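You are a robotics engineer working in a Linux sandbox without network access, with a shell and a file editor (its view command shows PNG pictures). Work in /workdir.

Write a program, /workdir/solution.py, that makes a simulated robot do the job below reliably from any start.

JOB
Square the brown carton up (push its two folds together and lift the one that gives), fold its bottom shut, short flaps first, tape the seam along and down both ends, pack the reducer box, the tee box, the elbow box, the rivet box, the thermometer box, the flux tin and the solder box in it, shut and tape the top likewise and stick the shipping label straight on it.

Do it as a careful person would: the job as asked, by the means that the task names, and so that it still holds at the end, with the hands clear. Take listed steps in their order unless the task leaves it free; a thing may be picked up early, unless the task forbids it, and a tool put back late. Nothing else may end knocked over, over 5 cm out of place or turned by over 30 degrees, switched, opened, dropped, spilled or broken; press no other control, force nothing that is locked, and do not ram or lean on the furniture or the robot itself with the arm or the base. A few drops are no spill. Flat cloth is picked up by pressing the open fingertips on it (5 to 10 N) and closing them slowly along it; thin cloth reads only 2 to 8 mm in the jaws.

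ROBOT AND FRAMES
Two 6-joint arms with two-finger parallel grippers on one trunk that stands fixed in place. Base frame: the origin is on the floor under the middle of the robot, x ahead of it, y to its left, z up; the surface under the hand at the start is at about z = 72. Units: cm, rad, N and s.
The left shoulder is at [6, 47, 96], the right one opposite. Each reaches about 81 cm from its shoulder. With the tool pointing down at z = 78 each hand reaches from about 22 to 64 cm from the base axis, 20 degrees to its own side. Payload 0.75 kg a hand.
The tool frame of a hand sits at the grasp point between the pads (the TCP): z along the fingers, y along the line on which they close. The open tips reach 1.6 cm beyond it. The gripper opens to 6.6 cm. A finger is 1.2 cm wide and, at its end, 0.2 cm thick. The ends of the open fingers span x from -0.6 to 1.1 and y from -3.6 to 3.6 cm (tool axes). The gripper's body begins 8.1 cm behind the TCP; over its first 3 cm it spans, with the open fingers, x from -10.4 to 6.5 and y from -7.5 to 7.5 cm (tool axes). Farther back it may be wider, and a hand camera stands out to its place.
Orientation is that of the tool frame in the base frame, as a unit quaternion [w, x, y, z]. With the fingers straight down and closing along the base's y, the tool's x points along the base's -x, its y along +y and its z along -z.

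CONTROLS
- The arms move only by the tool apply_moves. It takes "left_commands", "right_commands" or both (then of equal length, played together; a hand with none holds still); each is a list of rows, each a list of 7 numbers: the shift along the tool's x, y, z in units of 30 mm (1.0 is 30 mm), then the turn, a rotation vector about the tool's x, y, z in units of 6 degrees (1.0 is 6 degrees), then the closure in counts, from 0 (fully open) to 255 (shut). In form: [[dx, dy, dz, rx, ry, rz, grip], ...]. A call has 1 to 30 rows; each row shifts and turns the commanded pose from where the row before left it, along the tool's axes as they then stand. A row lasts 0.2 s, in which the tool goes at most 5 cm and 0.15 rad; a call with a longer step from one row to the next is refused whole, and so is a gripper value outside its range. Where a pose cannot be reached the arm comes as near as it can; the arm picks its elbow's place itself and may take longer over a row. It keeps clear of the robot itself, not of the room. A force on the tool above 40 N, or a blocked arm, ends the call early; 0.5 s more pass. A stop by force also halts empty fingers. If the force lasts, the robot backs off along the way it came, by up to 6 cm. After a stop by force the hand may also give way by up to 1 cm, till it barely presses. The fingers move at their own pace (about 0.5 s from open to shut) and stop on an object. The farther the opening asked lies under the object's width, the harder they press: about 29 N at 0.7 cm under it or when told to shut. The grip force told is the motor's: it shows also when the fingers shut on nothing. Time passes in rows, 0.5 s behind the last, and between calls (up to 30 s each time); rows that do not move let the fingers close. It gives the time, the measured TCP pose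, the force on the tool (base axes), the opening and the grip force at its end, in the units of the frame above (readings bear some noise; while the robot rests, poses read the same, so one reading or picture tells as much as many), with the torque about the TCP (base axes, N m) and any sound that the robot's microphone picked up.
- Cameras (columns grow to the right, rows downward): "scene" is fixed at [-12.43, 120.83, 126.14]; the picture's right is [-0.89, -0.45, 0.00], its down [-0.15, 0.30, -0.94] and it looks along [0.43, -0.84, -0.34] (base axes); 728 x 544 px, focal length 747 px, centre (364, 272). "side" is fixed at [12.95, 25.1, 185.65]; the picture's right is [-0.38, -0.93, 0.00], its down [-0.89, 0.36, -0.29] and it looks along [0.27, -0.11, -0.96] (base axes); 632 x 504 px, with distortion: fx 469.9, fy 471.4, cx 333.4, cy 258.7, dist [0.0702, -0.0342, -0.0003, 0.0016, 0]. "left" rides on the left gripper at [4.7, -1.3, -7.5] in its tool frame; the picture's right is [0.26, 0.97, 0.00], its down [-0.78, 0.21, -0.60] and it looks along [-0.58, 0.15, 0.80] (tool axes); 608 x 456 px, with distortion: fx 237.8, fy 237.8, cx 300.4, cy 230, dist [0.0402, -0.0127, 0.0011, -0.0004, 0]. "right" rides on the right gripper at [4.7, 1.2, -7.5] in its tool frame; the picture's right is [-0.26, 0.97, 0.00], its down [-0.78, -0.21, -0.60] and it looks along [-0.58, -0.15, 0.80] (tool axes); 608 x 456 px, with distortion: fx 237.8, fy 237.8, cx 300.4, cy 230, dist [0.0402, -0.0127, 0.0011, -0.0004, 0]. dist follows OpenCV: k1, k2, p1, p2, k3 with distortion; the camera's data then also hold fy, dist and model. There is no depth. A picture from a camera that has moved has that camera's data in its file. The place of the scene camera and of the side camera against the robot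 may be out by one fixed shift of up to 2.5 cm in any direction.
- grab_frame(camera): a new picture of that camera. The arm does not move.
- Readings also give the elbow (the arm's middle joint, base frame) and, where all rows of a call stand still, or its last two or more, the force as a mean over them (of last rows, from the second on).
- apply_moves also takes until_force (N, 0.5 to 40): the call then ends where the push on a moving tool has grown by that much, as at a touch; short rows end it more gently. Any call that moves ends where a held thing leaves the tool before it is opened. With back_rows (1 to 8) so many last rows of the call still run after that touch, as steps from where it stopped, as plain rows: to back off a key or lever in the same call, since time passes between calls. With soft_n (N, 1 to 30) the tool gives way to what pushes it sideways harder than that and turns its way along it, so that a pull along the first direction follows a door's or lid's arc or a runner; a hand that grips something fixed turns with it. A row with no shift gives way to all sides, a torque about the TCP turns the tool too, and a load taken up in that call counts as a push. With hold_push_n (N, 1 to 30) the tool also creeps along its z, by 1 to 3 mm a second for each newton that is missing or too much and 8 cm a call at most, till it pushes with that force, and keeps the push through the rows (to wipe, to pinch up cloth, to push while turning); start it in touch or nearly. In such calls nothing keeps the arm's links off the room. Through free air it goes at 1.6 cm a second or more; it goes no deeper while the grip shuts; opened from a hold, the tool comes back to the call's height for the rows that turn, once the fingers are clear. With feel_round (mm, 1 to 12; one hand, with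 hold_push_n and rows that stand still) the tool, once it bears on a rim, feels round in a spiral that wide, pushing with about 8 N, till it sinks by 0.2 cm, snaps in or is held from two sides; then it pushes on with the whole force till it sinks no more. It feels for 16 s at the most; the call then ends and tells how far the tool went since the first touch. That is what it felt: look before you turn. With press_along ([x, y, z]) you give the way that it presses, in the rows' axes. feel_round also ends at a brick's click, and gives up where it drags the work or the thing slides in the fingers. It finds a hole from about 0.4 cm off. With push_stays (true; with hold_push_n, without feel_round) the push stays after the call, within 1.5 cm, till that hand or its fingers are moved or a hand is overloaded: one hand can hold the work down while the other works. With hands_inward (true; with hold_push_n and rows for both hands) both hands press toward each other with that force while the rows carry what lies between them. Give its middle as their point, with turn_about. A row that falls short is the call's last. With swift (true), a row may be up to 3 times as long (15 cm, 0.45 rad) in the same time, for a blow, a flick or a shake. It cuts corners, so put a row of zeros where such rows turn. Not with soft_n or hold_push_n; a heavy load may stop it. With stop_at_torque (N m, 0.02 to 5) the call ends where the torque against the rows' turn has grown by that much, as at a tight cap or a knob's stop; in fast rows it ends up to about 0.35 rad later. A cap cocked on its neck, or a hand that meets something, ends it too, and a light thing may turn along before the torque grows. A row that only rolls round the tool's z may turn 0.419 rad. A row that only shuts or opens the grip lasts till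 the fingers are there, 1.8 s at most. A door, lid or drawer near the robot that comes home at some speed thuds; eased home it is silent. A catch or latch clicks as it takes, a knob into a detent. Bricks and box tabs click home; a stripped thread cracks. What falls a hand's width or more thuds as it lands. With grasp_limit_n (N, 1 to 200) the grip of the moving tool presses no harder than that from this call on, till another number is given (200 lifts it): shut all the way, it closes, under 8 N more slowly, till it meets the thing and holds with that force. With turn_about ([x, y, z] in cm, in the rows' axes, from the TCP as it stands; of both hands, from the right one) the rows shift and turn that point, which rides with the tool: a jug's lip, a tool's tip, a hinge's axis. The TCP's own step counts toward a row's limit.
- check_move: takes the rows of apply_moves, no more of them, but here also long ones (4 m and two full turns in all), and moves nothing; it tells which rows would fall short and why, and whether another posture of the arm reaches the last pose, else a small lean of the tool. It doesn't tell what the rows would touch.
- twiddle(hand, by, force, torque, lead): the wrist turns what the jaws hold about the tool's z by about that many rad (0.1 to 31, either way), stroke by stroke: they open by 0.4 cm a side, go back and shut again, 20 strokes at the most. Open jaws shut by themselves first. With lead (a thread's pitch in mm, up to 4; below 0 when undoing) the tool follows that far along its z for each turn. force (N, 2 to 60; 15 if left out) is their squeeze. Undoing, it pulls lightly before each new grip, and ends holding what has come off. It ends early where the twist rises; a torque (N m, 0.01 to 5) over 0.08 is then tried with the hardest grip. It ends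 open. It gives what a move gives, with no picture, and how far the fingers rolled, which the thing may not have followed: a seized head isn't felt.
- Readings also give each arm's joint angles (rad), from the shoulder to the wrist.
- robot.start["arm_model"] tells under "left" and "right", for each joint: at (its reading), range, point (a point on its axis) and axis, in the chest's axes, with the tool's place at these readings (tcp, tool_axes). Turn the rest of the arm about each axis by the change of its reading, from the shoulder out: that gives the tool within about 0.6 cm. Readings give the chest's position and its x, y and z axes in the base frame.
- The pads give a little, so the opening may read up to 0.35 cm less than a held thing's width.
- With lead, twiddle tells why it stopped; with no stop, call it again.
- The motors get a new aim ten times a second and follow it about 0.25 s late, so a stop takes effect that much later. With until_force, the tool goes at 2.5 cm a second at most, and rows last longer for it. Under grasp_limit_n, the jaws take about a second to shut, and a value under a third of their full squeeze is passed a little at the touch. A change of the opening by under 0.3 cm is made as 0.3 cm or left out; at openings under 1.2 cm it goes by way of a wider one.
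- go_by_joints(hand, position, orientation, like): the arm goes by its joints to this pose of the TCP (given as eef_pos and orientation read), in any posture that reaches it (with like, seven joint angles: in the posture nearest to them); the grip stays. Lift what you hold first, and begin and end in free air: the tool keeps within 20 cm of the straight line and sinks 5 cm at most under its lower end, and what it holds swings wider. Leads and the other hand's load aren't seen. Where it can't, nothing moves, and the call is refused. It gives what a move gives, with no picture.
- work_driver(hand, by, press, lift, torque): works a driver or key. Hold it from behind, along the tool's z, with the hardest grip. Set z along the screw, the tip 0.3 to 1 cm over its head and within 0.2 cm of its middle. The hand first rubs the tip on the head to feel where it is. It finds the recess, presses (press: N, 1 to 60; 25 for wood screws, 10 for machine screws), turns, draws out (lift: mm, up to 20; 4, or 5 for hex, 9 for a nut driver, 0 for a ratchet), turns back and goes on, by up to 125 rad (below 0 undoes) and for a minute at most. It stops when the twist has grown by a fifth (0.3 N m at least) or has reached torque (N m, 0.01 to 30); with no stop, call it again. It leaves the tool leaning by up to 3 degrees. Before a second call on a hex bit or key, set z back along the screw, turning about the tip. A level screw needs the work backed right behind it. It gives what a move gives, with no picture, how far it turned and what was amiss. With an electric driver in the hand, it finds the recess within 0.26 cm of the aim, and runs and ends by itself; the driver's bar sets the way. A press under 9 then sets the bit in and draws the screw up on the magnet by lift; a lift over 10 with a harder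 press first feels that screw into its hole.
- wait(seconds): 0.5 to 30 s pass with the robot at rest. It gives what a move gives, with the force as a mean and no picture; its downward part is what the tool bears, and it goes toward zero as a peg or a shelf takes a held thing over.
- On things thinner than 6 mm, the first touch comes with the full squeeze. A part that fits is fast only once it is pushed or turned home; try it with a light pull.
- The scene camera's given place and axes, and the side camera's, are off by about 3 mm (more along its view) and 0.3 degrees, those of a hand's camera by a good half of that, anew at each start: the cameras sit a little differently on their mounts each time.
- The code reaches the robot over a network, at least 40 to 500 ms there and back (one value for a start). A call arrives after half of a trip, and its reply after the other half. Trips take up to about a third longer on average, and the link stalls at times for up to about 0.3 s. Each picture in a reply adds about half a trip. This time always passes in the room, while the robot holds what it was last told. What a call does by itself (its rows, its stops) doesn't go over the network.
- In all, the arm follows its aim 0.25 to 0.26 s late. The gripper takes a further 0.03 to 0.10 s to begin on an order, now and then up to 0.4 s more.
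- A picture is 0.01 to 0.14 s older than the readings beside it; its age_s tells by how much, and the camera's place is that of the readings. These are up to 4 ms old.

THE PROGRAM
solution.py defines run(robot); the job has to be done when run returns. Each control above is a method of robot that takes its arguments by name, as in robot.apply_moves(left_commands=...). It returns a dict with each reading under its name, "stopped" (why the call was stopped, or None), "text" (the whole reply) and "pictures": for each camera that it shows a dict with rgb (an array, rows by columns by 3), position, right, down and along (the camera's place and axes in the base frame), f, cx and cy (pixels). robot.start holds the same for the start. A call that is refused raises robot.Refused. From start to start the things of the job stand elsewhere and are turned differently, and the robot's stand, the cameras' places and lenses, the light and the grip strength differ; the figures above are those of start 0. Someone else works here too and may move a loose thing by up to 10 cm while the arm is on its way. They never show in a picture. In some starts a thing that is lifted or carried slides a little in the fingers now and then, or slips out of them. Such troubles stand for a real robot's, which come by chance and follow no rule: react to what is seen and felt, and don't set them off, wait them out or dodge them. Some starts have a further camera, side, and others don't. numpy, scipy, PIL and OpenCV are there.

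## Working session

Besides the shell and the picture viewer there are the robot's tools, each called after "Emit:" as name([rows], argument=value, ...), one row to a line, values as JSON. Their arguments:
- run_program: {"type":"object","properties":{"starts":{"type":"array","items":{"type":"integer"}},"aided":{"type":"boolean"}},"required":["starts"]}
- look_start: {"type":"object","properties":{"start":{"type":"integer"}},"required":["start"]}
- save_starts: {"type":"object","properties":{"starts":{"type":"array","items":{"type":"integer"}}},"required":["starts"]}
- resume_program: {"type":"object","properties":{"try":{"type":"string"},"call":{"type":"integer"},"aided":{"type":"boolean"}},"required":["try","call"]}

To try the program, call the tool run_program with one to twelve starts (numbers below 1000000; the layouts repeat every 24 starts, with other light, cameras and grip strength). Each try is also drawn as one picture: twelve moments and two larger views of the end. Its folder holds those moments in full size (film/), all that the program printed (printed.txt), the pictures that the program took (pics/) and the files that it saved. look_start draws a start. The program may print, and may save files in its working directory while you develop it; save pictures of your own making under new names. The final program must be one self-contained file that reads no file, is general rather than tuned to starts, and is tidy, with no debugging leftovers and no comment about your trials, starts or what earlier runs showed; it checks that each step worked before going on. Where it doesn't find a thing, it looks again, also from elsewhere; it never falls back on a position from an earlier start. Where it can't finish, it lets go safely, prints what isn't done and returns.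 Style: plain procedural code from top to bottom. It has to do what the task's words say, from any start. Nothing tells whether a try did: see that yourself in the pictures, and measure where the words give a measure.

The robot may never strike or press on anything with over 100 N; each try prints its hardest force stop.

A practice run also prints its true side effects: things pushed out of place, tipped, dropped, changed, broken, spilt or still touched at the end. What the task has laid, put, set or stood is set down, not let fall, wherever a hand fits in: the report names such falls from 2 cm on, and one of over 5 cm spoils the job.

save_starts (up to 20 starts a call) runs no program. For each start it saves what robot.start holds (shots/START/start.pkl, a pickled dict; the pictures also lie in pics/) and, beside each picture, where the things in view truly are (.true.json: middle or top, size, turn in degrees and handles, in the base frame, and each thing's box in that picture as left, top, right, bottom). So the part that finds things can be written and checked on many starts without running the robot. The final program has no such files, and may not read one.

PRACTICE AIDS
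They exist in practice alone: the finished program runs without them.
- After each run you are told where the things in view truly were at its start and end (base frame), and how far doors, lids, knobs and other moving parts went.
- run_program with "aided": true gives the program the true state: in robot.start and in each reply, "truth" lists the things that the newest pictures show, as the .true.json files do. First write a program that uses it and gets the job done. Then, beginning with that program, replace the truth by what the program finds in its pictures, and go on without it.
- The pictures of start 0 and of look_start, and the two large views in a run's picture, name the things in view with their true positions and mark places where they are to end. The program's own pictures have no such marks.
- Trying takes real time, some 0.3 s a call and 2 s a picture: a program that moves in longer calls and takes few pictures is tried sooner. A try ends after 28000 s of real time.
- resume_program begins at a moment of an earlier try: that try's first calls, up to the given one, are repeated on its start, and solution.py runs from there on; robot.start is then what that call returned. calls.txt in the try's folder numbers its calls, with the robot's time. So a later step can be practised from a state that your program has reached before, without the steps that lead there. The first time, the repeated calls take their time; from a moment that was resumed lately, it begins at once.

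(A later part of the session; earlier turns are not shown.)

View /workdir/runs/095_start50/film.png

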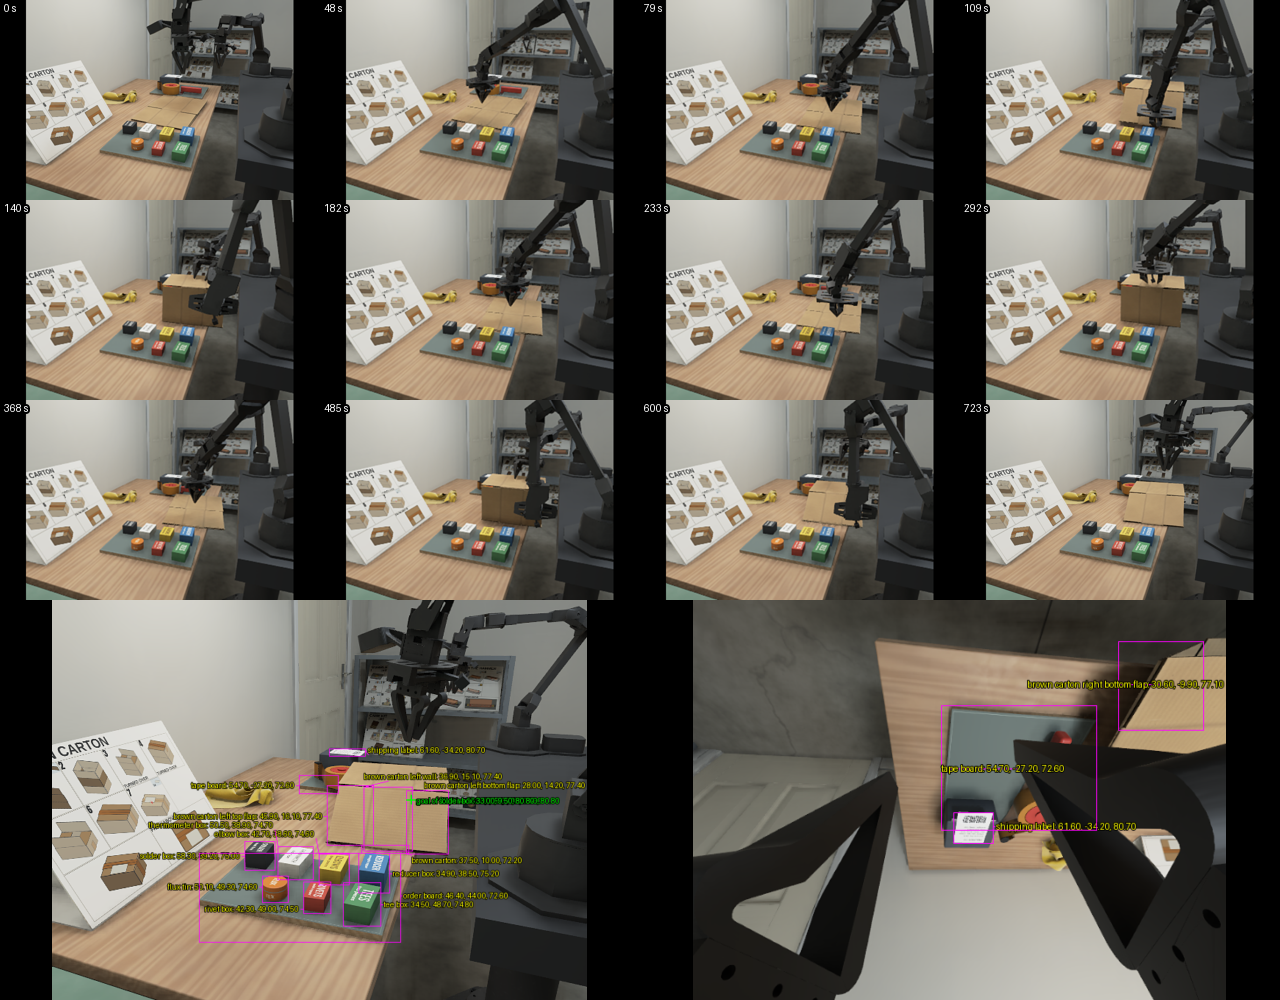

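View /workdir/runs/095_start56/film.png

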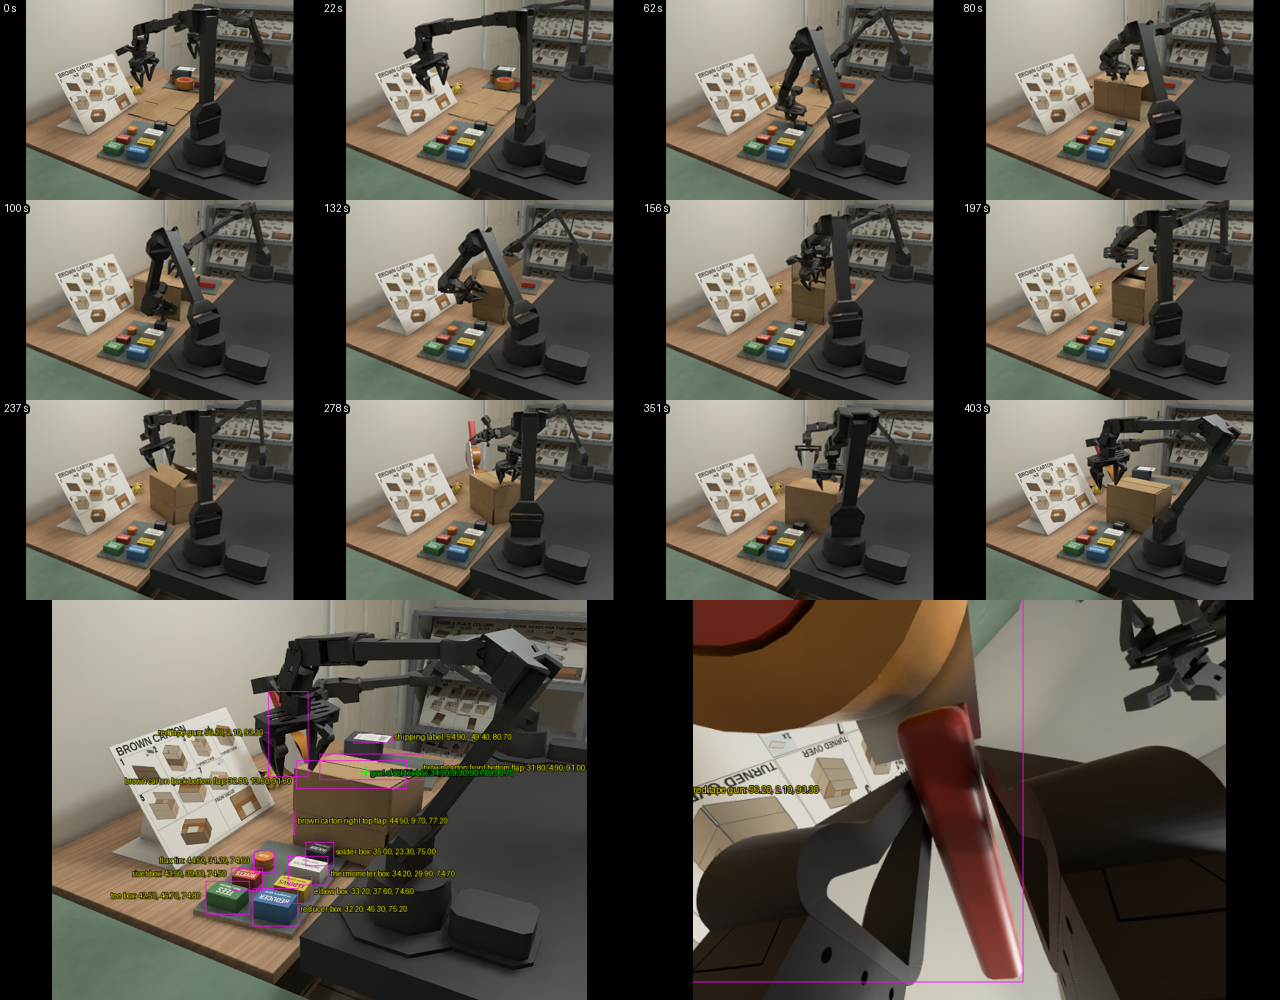

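```bash
cd /workdir && sed -n 1,260p dev/src/70_carton.py
```

```text
# ---------------------------------------------------------------- squaring the carton up

FLAT_HEIGHT, LANDING = 1.3, -0.6
FOLD_TILT = 28  # puts the upper corner of a fingertip that stands on the table on the fold's upper layer


def at_left_fold(pose, line, inward, height, tilt=FOLD_TILT, force=NO_FORCE):
    """The left hand's aim at the flat carton's left fold, on a line along it; the force is in the carton's axes."""
    point = inward - 20.5, line, TABLE + 1.2 * sin(FOLD_TILT) + height
    return corner_at(placed(point, pose), leaning(pose[2], tilt), 0, turn(Z, pose[2]) @ force)


def at_right_fold(pose, line, inward, height, force=NO_FORCE):
    """The open right hand with one fingertip hooked over the right fold, and the other at a height over the carton.

    While the carton is nearly flat, the hook leans over the fold, since a push on its upper layer opens it best.
    """
    lean = np.interp(height, (7, 13), (3, 0))
    R = turn(Y, -lean) @ turn(X, 14) @ turn(Z, -35) @ leaning(180, 0, 90)
    hook = vec(21.05 - inward, line + 0.3, TABLE + height - 0.8 + 0.07 * lean)
    return tips_at(placed(hook + OPEN / 2 * R[:, 1], pose), turn(Z, pose[2]) @ R, OPEN, turn(Z, pose[2]) @ force)


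def waist_lever(poses, line):
    """The longer of the levers with which a push between the folds works on the arms' first joints."""
    across = np.column_stack([-sin(poses[:, 2]), cos(poses[:, 2])])
    return np.max([((poses[:, :2] - shoulder[:2]) * across).sum(1) + line for shoulder in SHOULDER.values()], 0)


def squaring_costs(poses, line):
    """How badly the flat carton lies at each pose for the hands to come down beside its folds."""
    blocks = blocks_of(set(S.things) - {"carton"})
    frames = [(vec(x, y, 0), turn(Z, yaw)) for x, y, yaw in poses]
    outline = block_points((-20.5, -13.6, TABLE + 0.5), (20.5, 13.6, TABLE + 0.6))[::2]
    costs = 3 * np.maximum(0.8 - room(outline, frames, blocks), 0) ** 2
    for hand, aim in zip(HANDS, (at_left_fold(0 * Z, line, LANDING, 0), at_right_fold(0 * Z, line, LANDING, FLAT_HEIGHT))):
        points = aim.p + hand_points(hand, aim.opening) @ aim.R.T
        free = room(points[points[:, 2] < TABLE + 9], frames, blocks)
        costs += 0.6 * np.maximum(1.4 - free, 0) ** 2 + 4 * np.maximum(0.4 - free, 0) ** 2
    x, y, yaw = poses.T
    cramped = np.maximum(39 + 0.2 * (yaw + 90) - x, 0) + 0.5 * np.maximum(y - 8, 0)
    return costs + 0.6 * cramped + 0.3 * np.maximum(waist_lever(poses, line) - 33, 0) + 0.02 * np.abs(x - 41)


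def plan_squaring():
    """The best pose for the flat carton, whether it has to be moved there, and the line to push along."""
    pose = S.things["carton"]
    poses = np.vstack([pose, grid(np.arange(39, 48), pose[1] + span(8, 0.5), -90 + span(8, 4))])
    lines = (-4.0, -3.0, -1.5)
    costs = np.array([squaring_costs(poses, line) + 0.02 * line for line in lines])
    best = poses[costs.min(0).argmin()]
    note("   squaring", pose, costs[:, 0], "best", best, costs.min().round(2))  #D
    return best, costs[:, 0].min() > costs.min() + 0.6, lines[costs[:, 0].argmin()]


def drag_flat_carton(goal):
    """Slides the flat carton to a pose under the fingertips of both hands."""
    start, sprung = S.things["carton"], S.sizes["carton"][2]

    def press(hand, share, height, force=0):
        top = TABLE + (0.7 + 0.1 * sprung if hand == "left" else 1.3 + 0.4 * sprung)
        points = [placed((15 * MIRROR[hand], 0, top + height), start + s * (goal - start)) for s in (share, 0, 1)]
        way = (points[2] - points[1]) / (norm(points[2] - points[1]) + 1) * (0 < share)
        return tips_at(points[0], leaning(40 * MIRROR[hand], 10), 0, force * (0.4 * way - Z))

    for hand in HANDS:
        travel(hand, press(hand, 0, 8 + sprung), press(hand, 0, 0), press(hand, 1, 0))
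    move(free=True, **{hand: press(hand, 0, 2.5 + sprung) for hand in HANDS})
    move(step=1, **{hand: [press(hand, 0, 0)] + [press(hand, share, 0, 6) for share in (0, 0.02, 0.5, 1)]
                    + [press(hand, 1, 0.5), press(hand, 1, 6 + sprung)] for hand in HANDS})


def place_flat_carton():
    """Brings the flat carton to where there is room, and the hands over its folds. Returns the line to push along."""
    goal, must_move, line = plan_squaring()
    drift = np.zeros(3)
    for drags in range(4):
        if must_move:
            drag_flat_carton(goal - drift)
        pose = goal if must_move else S.things["carton"]
        travel("left", at_left_fold(pose, line, LANDING, 7.5), at_left_fold(pose, line, 7, 1, 44))
        travel("right", at_right_fold(pose, line, LANDING, 10 + S.sizes["carton"][2]), at_right_fold(pose, line, 10, 17))
        if S.sizes["carton"][2]:
            check(not see_tube(), "the carton does not lie as it did")
        else:
            see_flat_carton()
        drift += np.clip(0.5 * (S.things["carton"] - pose), -0.8, 0.8) * must_move
        goal, must_move, line = plan_squaring()
        if not must_move:
            break
    return line


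def square_up():
    """Pushes the two folds together and lifts the right one, till the carton lies as a square tube."""
    line = place_flat_carton()
    pose = S.things["carton"]
    squeeze = min(24 + S.failures, 880 / waist_lever(pose[None], line)[0])

    def lower(height, inward=0, force=0):
        return dict(left=at_left_fold(pose, line, LANDING, height + high["left"], force=-force * Z),
                    right=at_right_fold(pose, line, LANDING + inward, FLAT_HEIGHT + height + high["right"], -force * Z))

    def above_aim(hand):
        return measured(hand).p[2] - aimed(hand).p[2]

    def lift(*stages):
        """Each stage is the angle of the short walls, the squeeze and the right hand's downward push."""
        ways = {"left": [], "right": []}
        for angle, force, down in stages:
            slide, up = np.interp(angle, (35, 70), (LANDING, 7)), np.interp(angle, (22, 35, 80), (0, 0.3, 1))
            ways["left"].append(at_left_fold(pose, line, slide + up * cos(angle), up + high["left"],
                                             np.interp(angle, (50, 80), (FOLD_TILT, 44)), force * X - Z * (angle < 30)))
            ways["right"].append(at_right_fold(pose, line, 17 * (1 - cos(angle)) - slide, 0.7 + 17 * sin(angle) + high["right"],
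                                               -force * X - down * Z))
        move(step=0.8, **ways)
        overshoot = (measured("left").p - aimed("left").p - measured("right").p + aimed("right").p) @ heading(pose[2])
        note("   overshoot", stages[-1], round(overshoot, 1))  #D
        check(overshoot < 2.5, "a finger has slipped off the carton's fold")
        return overshoot

    sprung, high = S.sizes["carton"][2], dict.fromkeys(HANDS, 0)
    move(free=True, **lower(5 + sprung))
    move(free=True, **lower(2 + sprung))
    settle(*HANDS)
    move(step=0.6, rest=1, **lower(0, force=5))
    for out in (0.6, 1.2):
        if above_aim("left") > 0.22:  # the fingertip stands on the fold, not beside it
            move(step=0.6, rest=1, left=[at_left_fold(pose, line, LANDING - out, height, force=-force * Z)
                                         for height, force in ((1.2, 0), (0, 0), (0, 5))])
    high = {hand: np.clip(above_aim(hand) + 0.05, -0.4, 0.3) for hand in HANDS}
    note("   felt", high)  #D
    move(**lower(0, force=2))
    move(step=0.3, **lower(0, 1.5, 2))
    lift((2, 6, 1), (2, 12, 0))
    for angle in (9, 15):
        lift((angle, 10 + angle / 3, -1), (angle, squeeze, -1), (angle, squeeze, -1), (angle, 16, -1))
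        peek("side")  #D
    lift((22, 16, 3))
    if lift((35, 10, 4), (50, 7, 4)) < -2.6:
        lift((35, 8, 0), (18, 8, 0), (2, 8, 0), (2, 0, 0))
        raise Trouble("the carton does not give")
    lift((65, 5, 5), (80, 4, 7), (90, 3, 12))
    S.stance, S.flaps, S.carton = LYING, [0, 0, 0, 0], vec(*placed((-1.6, 0, 0), pose)[:2], pose[2] + 180)
    del S.things["carton"]
    move(step=1.5, left=[shifted(aimed("left"), out * heading(S.carton[2]) + up * Z) for out, up in ((0.5, 1.5), (2, 10))])
    see_carton()


def on_carton(aim, pose=None):
    """An aim, given in the axes of the carton from the middle of its upper face, in the base frame."""
    pose = S.carton if pose is None else pose
    top = S.stance.height + (HALF_WIDTH + CARD if S.stance.tilt else HALF_HEIGHT)
    axes = turn(Z, pose[2])
    return Aim(placed(aim.p + top * Z, pose), axes @ aim.R, aim.opening, (aim.push.reshape(2, 3) @ axes.T).ravel())


def crease_force(angle, radius, torque, rest=0):
    """The force that holds a flap at an angle, at a radius from its crease."""
    yielding = (rest + 4.9) / 0.573
    return torque / radius * np.clip((angle - rest) / (yielding - rest), 0, 1) * np.interp(angle, (90, 120), (1, 0.6))


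def in_carton(point):
    """A point of the base frame in the axes of the carton."""
    return (point - on_carton(Aim(0 * Z, np.eye(3))).p) @ turn(Z, S.carton[2])


def tips_of(hand):
    """Where a hand's fingertips are, in the axes of the carton."""
    return in_carton(backed(measured(hand), -1.6).p)


def pinning(hand, height, force=0):
    """Fingertips on the upper wall of the lying tube, which they keep from springing flat."""
    point, R, opening = (7 * X, leaning(180, 45), 4) if hand == "left" else (1.5 * Y, leaning(-30, 40), 6)
    return on_carton(tips_at(point + (height + 0.4) * Z, R, opening, force * (0.5 * X - Z)))


def pin(hand):
    travel(hand, pinning(hand, 4), pinning(hand, 0))
    move(step=1, **{hand: [pinning(hand, 0.3), pinning(hand, 0, 16 if hand == "left" else 22)]})
    check(abs(tips_of(hand)[2]) < 1.5, "the carton does not stand square")


def unpin(hand):
    aim = aimed(hand)
    move(step=1.5, **{hand: [shifted(aim, 0 * Z), shifted(aim, 6 * Z - 2 * MIRROR[hand] * heading(S.carton[2]))]})


def lock_square():
    """Folds one short flap into the tube, which keeps it from springing flat again."""
    hinge = vec(HALF_LENGTH + CARD, HALF_HEIGHT - CARD, -7.7)

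    def fold(angle, away=0):
        inward = -X * cos(angle) - Y * sin(angle)
        point = hinge + 6 * (Y * cos(angle) - X * sin(angle)) - away * inward
        return on_carton(tips_at(point, leaning(-180 + 0.38 * angle, 75), 0, inward * crease_force(angle, 6, 27) * (away == 0)))

    for hand, other in (HANDS, HANDS[::-1]):
        pin(hand)
        unpin(other)
    travel("left", fold(-10, 2), fold(0), fold(110))
    see_carton()
    angle = -10
    for _ in range(3):
        move(step=1, left=[fold(a) for a in np.linspace(angle, 110, 9)])
        see_carton(100, 0, 0, 0)
        angle = azimuth_of(tips_of("left") - hinge) % 360 - 90
        note("   lock angle", round(angle))  #D
        if angle > 96:
            break
    check(88 < angle < 140, "the short flap does not fold in")
    move(step=1.5, left=[fold(a, 0.3) for a in (85, 65, 45, 25)] + [fold(0, 1), fold(-10, 4)])
    unpin("right")


def square_and_lock():
    if not (S.failures and see_tube()):
        square_up()
        lock_square()
        check(see_tube(), "the carton has sprung back")


# ---------------------------------------------------------------- turning the carton

FOR_FOLDING, FOR_TAPING, FOR_PACKING = (39, -1, 90), (39, 2, 150), (37, 5, 90)  # the carton's poses that suit the arms


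def push_round(azimuth):
    """Turns the standing carton clockwise on the table, between a fingertip on each end wall."""
    def push(hand, pose, away=0, up=0):
        point = -MIRROR[hand] * vec(HALF_LENGTH + CARD + away, -2.5, 0)
        R = leaning(180, 55) if hand == "left" else leaning(-45, 35, 45)
        return on_carton(corner_at(point + (up - 2.5) * Z, R, 0, -8 * unit(point) * (away == 0)), pose)

    goal = vec(*S.carton[:2], azimuth)
    for hand in HANDS:
        travel(hand, push(hand, S.carton, 2.5, 6), push(hand, S.carton), push(hand, goal))
    confirm_carton()
    move(step=2.5, free=True, **{hand: push(hand, S.carton, 2) for hand in HANDS})
    move(step=1.2, spin=0.09, **{hand: [push(hand, S.carton, 0.4)] + [push(hand, pose) for pose in np.linspace(S.carton, goal, 6)]
                                 for hand in HANDS})
    move(step=1.5, **{hand: [push(hand, goal, 1.5), push(hand, goal, 2.5, 6)] for hand in HANDS})
    S.carton = (S.carton + goal) / 2
    see_carton()
    check(abs(S.carton[2] - azimuth) < 18, "the carton does not turn")


def carry_round(stance, goal, grips):
    """Squeezes the end walls at these points and turns the carton a quarter turn away from the robot."""
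    corners = np.array([o + a * u + b * v for o, u, v in carton_faces(S.stance, S.flaps) for a in (0, 1) for b in (0, 1)])
    corners -= S.stance.height * Z
    slants = {}

    def hold(hand, middle, axes, out=0, force=0, slant=None):
        to_wall, forward = slant or slants[hand]
        inward, pointing = MIRROR[hand] * X, -Y * sin(forward) - Z * cos(forward)
        R = frame(sin(to_wall) * inward + cos(to_wall) * pointing, np.cross(inward, pointing))
```

```bash
cd /workdir && ls runs/095_start50 runs/095_start50/pics | head -120 | tr '\n' ' '; echo; sed -n 1,110p runs/095_start50/calls.txt | cut -c1-220
```

```text
runs/095_start50: calls.txt film film.png pics printed.txt solution.py  runs/095_start50/pics: 000_left.json 000_left.png 000_right.json 000_right.png 000_scene.json 000_scene.png 000_side.json 000_side.png 002_left.json 002_left.png 003_right.json 003_right.png 004_side.json 004_side.png 007_left.json 007_left.png 008_right.json 008_right.png 010_left.json 010_left.png 011_right.json 011_right.png 014_left.json 014_left.png 015_right.json 015_right.png 017_left.json 017_left.png 018_right.json 018_right.png 021_left.json 021_left.png 022_right.json 022_right.png 023_side.json 023_side.png 033_side.json 033_side.png 043_side.json 043_side.png 063_side.json 063_side.png 076_side.json 076_side.png 078_side.json 078_side.png 080_side.json 080_side.png 082_side.json 082_side.png 092_side.json 092_side.png 102_side.json 102_side.png 111_side.json 111_side.png 120_side.json 120_side.png 128_side.json 128_side.png 145_side.json 145_side.png 157_side.json 157_side.png 159_side.json 159_side.png 161_side.json 161_side.png 163_side.json 163_side.png 173_side.json 173_side.png 182_side.json 182_side.png 190_side.json 190_side.png 198_side.json 198_side.png 206_side.json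 206_side.png 222_side.json 222_side.png 233_side.json 233_side.png 235_side.json 235_side.png 238_side.json 238_side.png 240_side.json 240_side.png 248_side.json 248_side.png 257_side.json 257_side.png 273_side.json 273_side.png 284_side.json 284_side.png 286_side.json 286_side.png 288_side.json 288_side.png 290_side.json 290_side.png 299_side.json 299_side.png 308_side.json 308_side.png 324_side.json 324_side.png 334_side.json 
1 2.3 s apply_moves
2 2.6 s grab_frame
3 3.2 s grab_frame
4 3.7 s grab_frame
5 6.3 s apply_moves
6 6.7 s grab_frame
7 7.2 s grab_frame
8 9.9 s apply_moves
9 10.2 s grab_frame
10 10.8 s grab_frame
11 15.6 s apply_moves
12 15.9 s grab_frame
13 16.4 s grab_frame
14 19.7 s apply_moves
15 20.0 s grab_frame
16 20.5 s grab_frame
17 24.6 s apply_moves
18 24.9 s grab_frame
19 25.4 s grab_frame
20 25.9 s grab_frame
21 47.9 s apply_moves
22 51.2 s apply_moves
23 52.4 s apply_moves
24 59.1 s apply_moves
25 62.6 s apply_moves
26 65.5 s apply_moves
27 65.8 s grab_frame
28 70.7 s apply_moves
29 73.6 s apply_moves
30 74.9 s apply_moves
31 79.2 s apply_moves
32 82.6 s apply_moves
33 85.6 s apply_moves
34 85.9 s grab_frame
35 88.5 s apply_moves
36 89.6 s apply_moves
37 90.8 s apply_moves
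38 92.1 s apply_moves
39 94.0 s apply_moves
40 95.0 s apply_moves
41 96.8 s apply_moves
42 98.9 s apply_moves
43 102.0 s apply_moves
44 104.8 s apply_moves
45 106.3 s apply_moves
46 109.1 s apply_moves
47 112.6 s apply_moves
48 115.0 s apply_moves
49 115.4 s grab_frame
50 118.2 s apply_moves
51 121.0 s apply_moves
52 123.9 s apply_moves
53 128.2 s apply_moves
54 131.7 s apply_moves
55 134.7 s apply_moves
56 136.2 s apply_moves
57 140.3 s go_by_joints
58 141.9 s apply_moves
59 142.3 s grab_frame
60 143.6 s apply_moves
61 143.9 s grab_frame
62 145.5 s apply_moves
63 145.9 s grab_frame
64 147.2 s apply_moves
65 147.6 s grab_frame
66 151.0 s apply_moves
67 152.8 s apply_moves
68 156.5 s apply_moves
69 157.9 s apply_moves
70 159.7 s apply_moves
71 164.0 s go_by_joints
72 165.0 s apply_moves
73 165.3 s grab_frame
74 171.5 s apply_moves
75 174.4 s apply_moves
76 175.6 s apply_moves
77 182.5 s apply_moves
78 184.7 s apply_moves
79 188.2 s apply_moves
80 191.1 s apply_moves
81 191.4 s grab_frame
82 198.6 s apply_moves
83 201.4 s apply_moves
84 202.6 s apply_moves
85 206.9 s apply_moves
86 210.4 s apply_moves
87 213.2 s apply_moves
88 213.6 s grab_frame
89 218.7 s apply_moves
90 221.6 s apply_moves
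91 222.8 s apply_moves
92 227.0 s apply_moves
93 230.5 s apply_moves
94 233.3 s apply_moves
95 233.7 s grab_frame
96 238.8 s apply_moves
97 241.6 s apply_moves
98 242.9 s apply_moves
99 247.2 s apply_moves
100 250.6 s apply_moves
101 253.5 s apply_moves
102 253.8 s grab_frame
103 256.5 s apply_moves
104 257.6 s apply_moves
105 258.8 s apply_moves
106 260.0 s apply_moves
107 261.9 s apply_moves
108 263.1 s apply_moves
109 264.9 s apply_moves
110 267.0 s apply_moves
```

```bash
cd /workdir && cat dev/src/80_tape.py
```

```text
# ---------------------------------------------------------------- taping

GRIP_AT, GRIP_AXES, GUN_MIDDLE, GUN_WEIGHT = vec(-4.8, -1.8, -0.4), np.diag([1.0, -1, -1]), vec(3.1, -0.5, 0), 4.6
WALL = HALF_LENGTH + CARD + 1.15  # how far from the carton's middle the roller is on an end wall
GUN_LOAD = [np.sort([GRIP_AXES @ (corner - GRIP_AT) for corner in part], 0) for part in GUN_PARTS]
HANDLE_HULL = (grid([-14.95, -2.15], [-2.45, -1.15], [-1.4, 1.4])[:, None]
               + [0.45 * unit(v) for v in grid(*[(-1, 0, 1)] * 3) if v.any()]).reshape(-1, 3)


def gun_in_hand(seat):
    """The gun's place and axes in the tool's, as it has pivoted, twisted and slid two ways in the fingers."""
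    R = turn(Y, seat[0]) @ turn(Z, seat[1]) @ GRIP_AXES
    return Aim(vec(seat[2], 0, seat[3]) - R @ GRIP_AT, R)


def holding_gun(origin, axes, weight=4, force=NO_FORCE):
    """The right hand's aim that brings the gun to a pose, with a force at its roller."""
    gun = gun_in_hand(S.seat)
    R = axes @ gun.R.T
    p = origin - R @ gun.p
    torque = np.cross(origin + axes @ ROLLER - p, force) + np.cross(origin + axes @ GUN_MIDDLE - p, weight * Z)
    return Aim(p, R, 0, np.r_[force + weight * Z, torque / 100])


def rolled_over(pose, swing, share, up=0):
    """The gun on its way from its side onto its roller, which stays on the board so that the gun can't droop."""
    late = max(0, share - 0.12) / 0.88
    axes = turn(Z, pose[2] + swing * late) @ turn(Y, 40 * late) @ turn(X, 90 * share)
    corner = axes @ (ROLLER - 2.9 * Z)
    origin = placed(ROLLER + 3 * min(1, late / 0.35) * Y, pose) - corner + (BOARD + 1.15 * norm(axes[2, :2]) + up) * Z
    aim = holding_gun(origin, axes, 4 if up else 2.5)
    return aim._replace(push=aim.push * (1, 1, 1, 0, 0, 0))


def at_roller(x, z, pitch, forward=0, upward=0, y=0):
    """The gun's roller at a place along the seam, with its handle raised by the pitch."""
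    along = -X * cos(pitch) - Z * sin(pitch)
    axes = np.column_stack([along, np.cross(Y, along), Y])
    return on_carton(holding_gun(vec(x, y, z) - axes @ ROLLER, axes, force=vec(forward, 0, upward)))


def gun_point(point):
    """A point of the held gun, in the axes of the carton."""
    hand, gun = measured("right"), gun_in_hand(S.seat)
    return in_carton(hand.p + hand.R @ (gun.p + gun.R @ point))


def feel_twist():
    """Tells how far the gun's handle has twisted in the fingers from how far it has forced them apart."""
    S.seat[1] = S.last_wall * np.interp(opening_of("right") - S.snug, (0.01, 0.04, 0.19, 0.55, 1.0), (0, 3, 9, 20, 30))


def see_grip():
    """Finds from the outline of its red handle how the gun sits in the fingers."""
    view, hand = look("right"), measured("right")
    red = np.clip((-0.04 - view.green) / 0.1, 0, 1) * (view.light > 3) - 0.5

    def handle(seat):
        gun = gun_in_hand(seat)
        return silhouette(view, hand.p + (gun.p + HANDLE_HULL @ gun.R.T) @ hand.R.T)

    seat = climb(lambda seat: (handle(seat) * red).sum() - 20 * norm(seat / vec(20, 5, 1, 1)) ** 2, np.zeros(4), vec(-6, 4, 0.6, 0.6))
    check(np.average(red, weights=handle(seat)) > 0.25, "the tape gun is not in the hand")
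    S.seat = seat * vec(0.6, 0, 1.4, 0)  # the outline overstates the pivot and understates the slide
    feel_twist()
    compare_grip(seat)  #D


def across_seam(view, image, places, reach):
    """The image along lines across the seam, in steps of 1 mm; each place is an x and a z in the carton's axes."""
    top = on_carton(Aim(0 * Z, np.eye(3)))
    points = np.array([vec(x, 0, z) + np.outer(span(reach, 0.1), Y) for x, z in places])
    return np.nan_to_num(sample(image, project(view, top.p + points @ top.R.T)))


def see_roller_on_seam():
    """Sights along the seam with the left hand's camera, and corrects the roller's place across it."""
    view, roller = look("left"), gun_point(ROLLER)
    light = np.median(across_seam(view, view.light, [(x, CARD) for x in np.arange(-6, 0, 0.4)], 2.4), 0)
    seam = span(2, 0.1)[np.argmax(np.minimum(light[:-8], light[8:]) - light[4:-4])]
    warmth = np.percentile(across_seam(view, view.warmth, [(roller[0] + 1, roller[2] + dz) for dz in span(1, 0.2)], 9), 65, 0)
    contrast = np.convolve(warmth, np.r_[[-0.1] * 5, [0] * 3, [1 / 45] * 45, [0] * 3, [-0.1] * 5], "valid")
    off = span(6, 0.1)[contrast.argmax()] - seam
    note("   sight seam", round(seam, 1), "off", round(off, 1), "model", roller, "contrast", round(contrast.max(), 2))  #D
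    check(contrast.max() > 0.3, "the tape gun's roller is not over the seam")
    S.seat[3] -= off - roller[1]
    return off


def take_gun():
    """Takes the tape gun by its handle and stands it up."""
    def way(pose, swing):
        grasp = rolled_over(pose, swing, 0)
        grasp = Aim(grasp.p, turn(heading(pose[2]), 11) @ grasp.R, 5.5)
        return ([backed(grasp, 10), backed(grasp, 4), grasp] + [rolled_over(pose, swing, share) for share in np.linspace(0.15, 0.85, 7)]
                + [rolled_over(pose, swing, 1, up) for up in (3, 10)] + [at_roller(-21, 3, 85)])

    def merit(pose, swing):
        aims = way(pose, swing) + seam
        blocks = blocks_of(["label feeder"]) + carton_blocks(S.carton, S.flaps)
        free = room(hand_points("right", 2.2, GUN_LOAD), aims[3:-4], blocks).min()
        return min(ease("right", aims), 0.15) + 0.1 * min(free, 2) - 0.001 * abs(swing + 30)

    S.seat, S.last_wall = np.zeros(4), -1
    seam = [at_roller(-WALL, -4.5, 120), at_roller(10, 1.3, 85), at_roller(WALL, -4.5, 15)]
    if S.failures:
        seen = find_gun(overview(), (S.things["tape board"] + S.carton) / 2, 40)
        check(seen is not None, "the tape gun is not to be seen")
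        S.things["tape gun"] = seen
    for _ in range(3):
        pose = S.things["tape gun"]
        swing = max(range(-50, 11, 10), key=lambda swing: merit(pose, swing))
        note("   swing", swing, round(merit(pose, swing), 2))  #D
        travel("right", *way(pose, swing), *seam)
        seen = find_gun(overview() + [look("right")], pose, 14)
        check(seen is not None, "the tape gun is not to be seen")
        S.things["tape gun"] = seen
        compare_gun(seen)  #D
        if norm((seen - pose) * vec(1, 1, 0.2)) < 1.5:
            break
    aims = way(seen, swing)
    move(free=True, right=aims[1])
    move(step=1.5, right=aims[2])
    settle("right")
    set_fingers("right", 0)
    check(1.7 < opening_of("right") < 2.6, "the fingers have missed the tape gun's handle")
    S.snug = opening_of("right")
    S.arm["right"].load, S.arm["right"].put_back = GUN_LOAD, partial(put_gun_back, S.things.pop("tape gun"), swing)
    move(step=2, spin=0.1, right=aims[3:-1])
    move(step=3, spin=0.1, right=aims[-1])
    S.snug = min(S.snug, opening_of("right"))


def put_gun_back(pose, swing):
    """Takes the gun round the carton's near side and lays it down where it was."""
    x, y, z = gun_point(ROLLER)
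    if abs(y) < 12 and z < 2:
        aside = shifted(aimed("right"), 2.5 * np.sign(x) * (z < 0) * heading(S.carton[2]))
        move(step=1.5, right=[aside, shifted(aside, (3 - z) * Z)])
    if abs(y) < 12:
        move(step=3, spin=0.1, right=[at_roller(x, 3, 85, y=14), at_roller(min(x, -12), 3, 85, y=14)])
    see_grip()
    move(step=3, spin=0.1, right=[rolled_over(pose, swing, 1, 12), rolled_over(pose, swing, 0.85, 3)])
    S.seat[1] = 0  # the handle twists back once the roller rests on the board
    move(step=2, spin=0.1, right=[rolled_over(pose, swing, share) for share in np.linspace(0.85, 0.13, 7)])
    check(measured("right").p[2] < GUN_LIES + 3, "the tape gun does not come down on its board")
    move(rest=3, right=Aim(*aimed("right")[:2], 4.5))
    S.arm["right"].load, S.arm["right"].put_back, S.things["tape gun"] = [], None, pose
    move(right=backed(aimed("right"), 12))


def on_both_flaps(height, force=0):
    return on_carton(tips_at(vec(7.5, 0, height), leaning(180, 25), OPEN, -force * Z))


def beside_seam(height, force=0):
    return on_carton(corner_at(vec(-3, -5.8, height), leaning(120, 30), 3, -force * Z))


def roll(loose, *way, step=0.5, rest=0, y=0):
    """Takes the roller along a way; `loose` marks the axes in which nothing holds it, so that its error is corrected."""
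    dx, dy, dz = S.lead
    move(step=step, rest=rest, right=[at_roller(x + dx, z + dz, *more, y=y + dy) for x, z, *more in way])
    S.lead = S.lead + 0.8 * np.clip(vec(way[-1][0], y, way[-1][1]) - gun_point(ROLLER), -1.5, 1.5) * loose
    feel_twist()
    note("   roller", vec(*way[-1]), gun_point(ROLLER), "lead", S.lead, "twist", round(S.seat[1], 1), "wall", round(wall_force(), 1))  #D
    return gun_point(ROLLER)


def wall_force():
    """The force along the seam on the roller, from the wrist's torque that the gun's weight does not account for."""
    grip, torque = gun_point(GRIP_AT), 100 * measured("right").R[:, 2] @ S.reply["right_wrist_torque"]
    return (torque - GUN_WEIGHT * (grip - gun_point(GUN_MIDDLE))[0]) / (grip - gun_point(ROLLER))[2]


def roll_on_wall(side, heights, pitches):
    """Rolls the tape onto the far (-1) or near (1) end wall with a steady force. Returns where the wall was felt."""
    aside = 0.2 - 0.7 * side  # the wall's push swings the roller sideways by as much
    roll(X + Y + Z, (side * (WALL + 2), heights[0], pitches[0]), step=1.5, y=aside)
    S.last_wall, push, felt, twist = side, 3 - side, [], 0
    S.heard.clear()
    for z, pitch in zip(heights, pitches):
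        for _ in range(10):
            place = roll(Y + Z, (side * WALL, z, pitch, -side * push), rest=1, y=aside)
            lacking = 5.2 - side * wall_force()
            push += np.clip(lacking, -2, 2.5)
            check(side * place[0] > WALL - 3 and abs(S.seat[1]) < 28, "the roller finds no hold on the end wall")
            felt += [place[0]] * int(lacking < 2.5)
            yielded, twist = S.seat[1] - twist, S.seat[1]
            S.seat[1] += 0.6 * yielded * (abs(twist) < 14)  # the handle goes on twisting till it lies against the fingers
            if lacking < 0.6 and abs(place[2] - z) < 0.6:
                break
        probe()  #D
    check(felt and "rip" in S.heard, "the tape does not take on the end wall")
    return np.mean(felt)


def start_tape():
    """Starts the tape on the far end wall and brings it over the edge. Returns how far the carton was off along the seam."""
    S.lead = np.zeros(3)
    roll(X + Y + Z, (-WALL - 2.5, 2.5, 105), step=2)
    see_grip()
    see_roller_on_seam()
    off = np.clip(roll_on_wall(-1, np.linspace(-4.3, -1.3, 4), [114] * 4) + WALL, -1.5, 1.5)
    S.seat[1] = 0
    roll(Y, (off - WALL - 0.7, -1.3, 112))
    roll(Y, (off - WALL - 0.5, 2, 105), (off - 10.3, 2.5, 85), step=1.2)
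    see_grip()
    for _ in range(4):
        place = roll(X + Y + Z, (off - 10.3, 2.5, 85))
        if abs(see_roller_on_seam()) < 0.6 and abs(place[0] - off + 10.3) < 0.6:
            break
    return off


def finish_tape():
    """Takes the tape down the near end wall, with the handle as low as the robot's body allows, and cuts it."""
    heights = np.linspace(-1, -4.3, 4)
    pitches = np.interp(on_carton(Aim(0 * Z, np.eye(3))).p[2] + heights, (77.5, 81.5), (39, 24))
    roll(Y, (gun_point(ROLLER)[0], 3, 80), (WALL + 1, 3, pitches[0]), (WALL + 2, 2, pitches[0]), step=1.2)
    roll_on_wall(1, heights, pitches)
    S.heard.clear()
    for pitch in (46, 53, 58):
        if "snap" not in S.heard:
            roll(Y + Z, (WALL, -4.5, pitch, -2), y=-0.5)
    roll(Y, (WALL + 3, -4.5, 55), (WALL + 3, 3.5, 55), (WALL + 3, 3.5, 85), step=1.5)


def run_tape():
    """Holds the long flaps shut with the left hand and runs the gun along the seam."""
    travel("left", on_both_flaps(8), on_both_flaps(0), beside_seam(3))
    confirm_carton()
    move(free=True, left=on_both_flaps(7))
    move(step=1, left=[on_both_flaps(5.3), on_both_flaps(3, 8), on_both_flaps(0.7, 16), on_both_flaps(0.6, 20)])
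    check(tips_of("left")[2] < 1.5, "the long flaps do not close")
    see_carton(90, 90, 90, 90)
    off = start_tape()
    S.heard.clear()
    roll(Y, (off - 10.3, 1.35, 85, 0, -12), rest=1)
    for x in (-7, -3):
        roll(X + Y, (off + x, 1.35, 85, 0.5, -12), step=0.7)
    check("rip" in S.heard and "snap" not in S.heard, "the tape does not run off the roll")
    move(step=1.5, left=[on_both_flaps(0.6), on_both_flaps(5), on_carton(tips_at(vec(9, -11, 5), leaning(150, 25)))])
    for x in (3, 8, 10.3):
        roll(X + Y, (off + x, 1.35, 85, 0.5, -12), step=0.8)
    probe()  #D
    move(step=2.5, free=True, left=beside_seam(4))
    move(step=1, left=[beside_seam(0.2), beside_seam(0.2, 15)])
    finish_tape()
    move(left=[beside_seam(0.2), beside_seam(5), shifted(beside_seam(5), vec(0, 22, 8))])


def seam_is_taped():
    """Whether each hand's camera sees tape on its half of the seam and down its end wall."""
    travel("right", on_carton(Aim(vec(-22, 7, 2), leaning(-35, 20), OPEN)))
    travel("left", on_carton(Aim(vec(22, -7, 4), leaning(145, 20), OPEN)))
    see_carton(88, 88, (42, 90), (42, 90))
    contrasts = []
    for hand in HANDS:
        places = [(x, CARD) for x in (0, 3.5, 7, 10.5)] + [(HALF_LENGTH + CARD, z) for z in (-1.2, -2.4, -3.6)]
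        view = look(hand)
        warmth = across_seam(view, view.warmth, np.multiply(places, (-MIRROR[hand], 1)), 6.5)
        contrasts += list(np.median(warmth[:, 52:79], 1) - np.percentile(np.c_[warmth[:, :22], warmth[:, -22:]], 75, 1))
    note("   TAPE", np.round(100 * np.array(contrasts)).reshape(2, -1))  #D
    if np.max(np.reshape(contrasts, (2, -1))[:, :4]) > 0.3:
        S.flaps = [90] * 4
    return min(contrasts) > 0.2


def tape_seam():
    if not (S.failures and seam_is_taped()):
        take_gun()
        run_tape()
        S.arm["right"].put_back()
        check(seam_is_taped(), "the tape does not lie all along the seam and down both ends")
```

```bash
cd /workdir && cat > /tmp/mp.py <<'E'
import sys,glob
from PIL import Image, ImageDraw
run,cols,w=sys.argv[1],int(sys.argv[2]),int(sys.argv[3])
ims=[]
for a in sys.argv[4:]:
    n,*c=a.split(':')
    f=glob.glob(f'/workdir/runs/{run}/pics/{int(n):03d}_*.png')[0] if n[0]!='f' else sorted(glob.glob(f'/workdir/runs/{run}/film/*'))[int(n[1:])]
    im=Image.open(f).convert('RGB')
    if c:
        x,y,s=map(int,c[0].split(',')); im=im.crop((x,y,x+s,y+int(s*0.8)))
    im=im.resize((w,int(w*0.8)),Image.LANCZOS); ImageDraw.Draw(im).text((3,3),f.split('/')[-1],fill=(255,0,0)); ims.append(im)
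rows=(len(ims)+cols-1)//cols
M=Image.new('RGB',(cols*w,rows*int(w*0.8)))
for i,im in enumerate(ims): M.paste(im,((i%cols)*w,(i//cols)*int(w*0.8)))
M.save('/tmp/m.png')
E
python3 /tmp/mp.py 095_start50 3 480 43 63 76 78 80 82 92 157 159; ls runs/095_start56/pics | grep png | tr '\n' ' '; ls runs/095_start56/film; sed -n 125,200p runs/095_start56/calls.txt | tr '\n' ';'
```

```text
000_left.png 000_right.png 000_scene.png 000_side.png 002_left.png 003_right.png 004_side.png 007_left.png 008_right.png 010_left.png 011_right.png 014_left.png 015_right.png 017_left.png 018_right.png 021_left.png 022_right.png 023_side.png 027_side.png 047_side.png 061_side.png 063_side.png 067_side.png 072_side.png 080_side.png 089_side.png 095_side.png 111_side.png 120_side.png 122_side.png 128_side.png 137_side.png 141_side.png 142_right.png 151_side.png 154_side.png 156_right.png 157_left.png 172_right.png 174_left.png 186_right.png 202_side.png 203_left.png 205_right.png 206_side.png 209_side.png 210_right.png 220_side.png 223_side.png 225_right.png 226_left.png 00_0s.png
01_22s.png
02_62s.png
03_80s.png
04_100s.png
05_132s.png
06_156s.png
07_197s.png
08_237s.png
09_278s.png
10_351s.png
11_403s.png
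125 258.8 s apply_moves;126 259.0 s grab_frame;127 260.7 s apply_moves;128 260.9 s grab_frame;129 261.4 s grab_frame;130 263.6 s apply_moves;131 265.6 s apply_moves;132 266.9 s apply_moves;133 268.1 s apply_moves;134 269.4 s apply_moves;135 270.7 s apply_moves;136 272.1 s apply_moves;137 273.4 s apply_moves;138 274.9 s apply_moves;139 276.4 s apply_moves;140 278.2 s apply_moves;141 281.8 s apply_moves;142 282.0 s grab_frame;143 283.5 s apply_moves;144 283.7 s grab_frame;145 285.6 s apply_moves;146 287.3 s apply_moves;147 289.8 s apply_moves;148 294.2 s apply_moves;149 297.1 s apply_moves;150 299.6 s apply_moves;151 301.6 s apply_moves;152 303.1 s apply_moves;153 304.4 s apply_moves;154 307.2 s apply_moves;155 307.4 s grab_frame;156 311.9 s apply_moves;157 316.8 s apply_moves;158 318.3 s apply_moves;159 319.6 s apply_moves;160 320.9 s apply_moves;161 322.7 s apply_moves;162 326.9 s go_by_joints;163 327.9 s apply_moves;164 329.2 s apply_moves;165 331.0 s apply_moves;166 333.2 s apply_moves;167 336.6 s apply_moves;168 338.7 s apply_moves;169 338.9 s grab_frame;170 350.6 s grab_frame;171 350.9 s grab_frame;172 351.2 s grab_frame;173 356.3 s go_by_joints;174 357.8 s apply_moves;175 358.0 s grab_frame;176 358.4 s grab_frame;177 360.1 s apply_moves;178 361.5 s apply_moves;179 362.6 s apply_moves;180 363.8 s apply_moves;181 365.3 s apply_moves;182 371.4 s apply_moves;183 375.4 s apply_moves;184 379.0 s apply_moves;185 379.2 s grab_frame;186 380.4 s apply_moves;187 383.1 s apply_moves;188 383.3 s grab_frame;189 384.9 s apply_moves;190 385.2 s grab_frame;191 385.6 s grab_frame;192 387.4 s apply_moves;193 389.3 s apply_moves;194 390.8 s apply_moves;195 393.2 s apply_moves;196 394.7 s apply_moves;197 397.3 s apply_moves;198 398.6 s apply_moves;199 400.4 s apply_moves;200 403.3 s apply_moves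;
```

View /tmp/m.png

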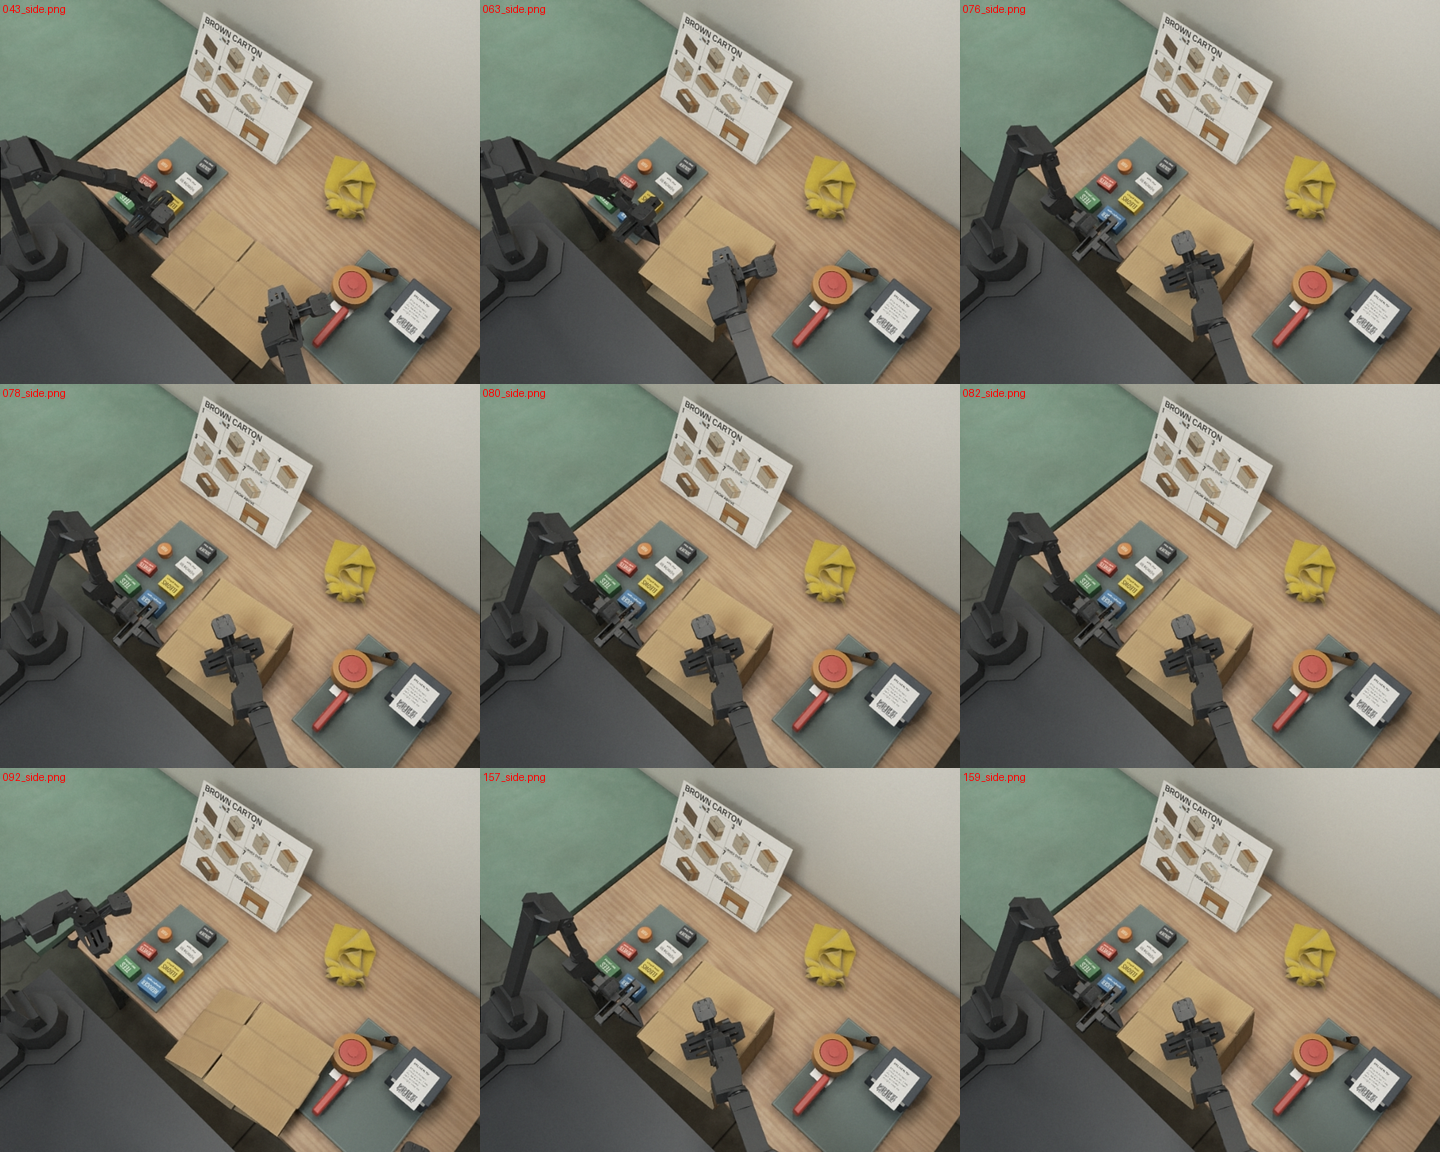

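```bash
cd /workdir && python3 /tmp/mp.py 095_start56 4 400 154 156 157 172 174 186 202 203 205 206 209 210 220 223 225 226
```

```text
(no output)
```

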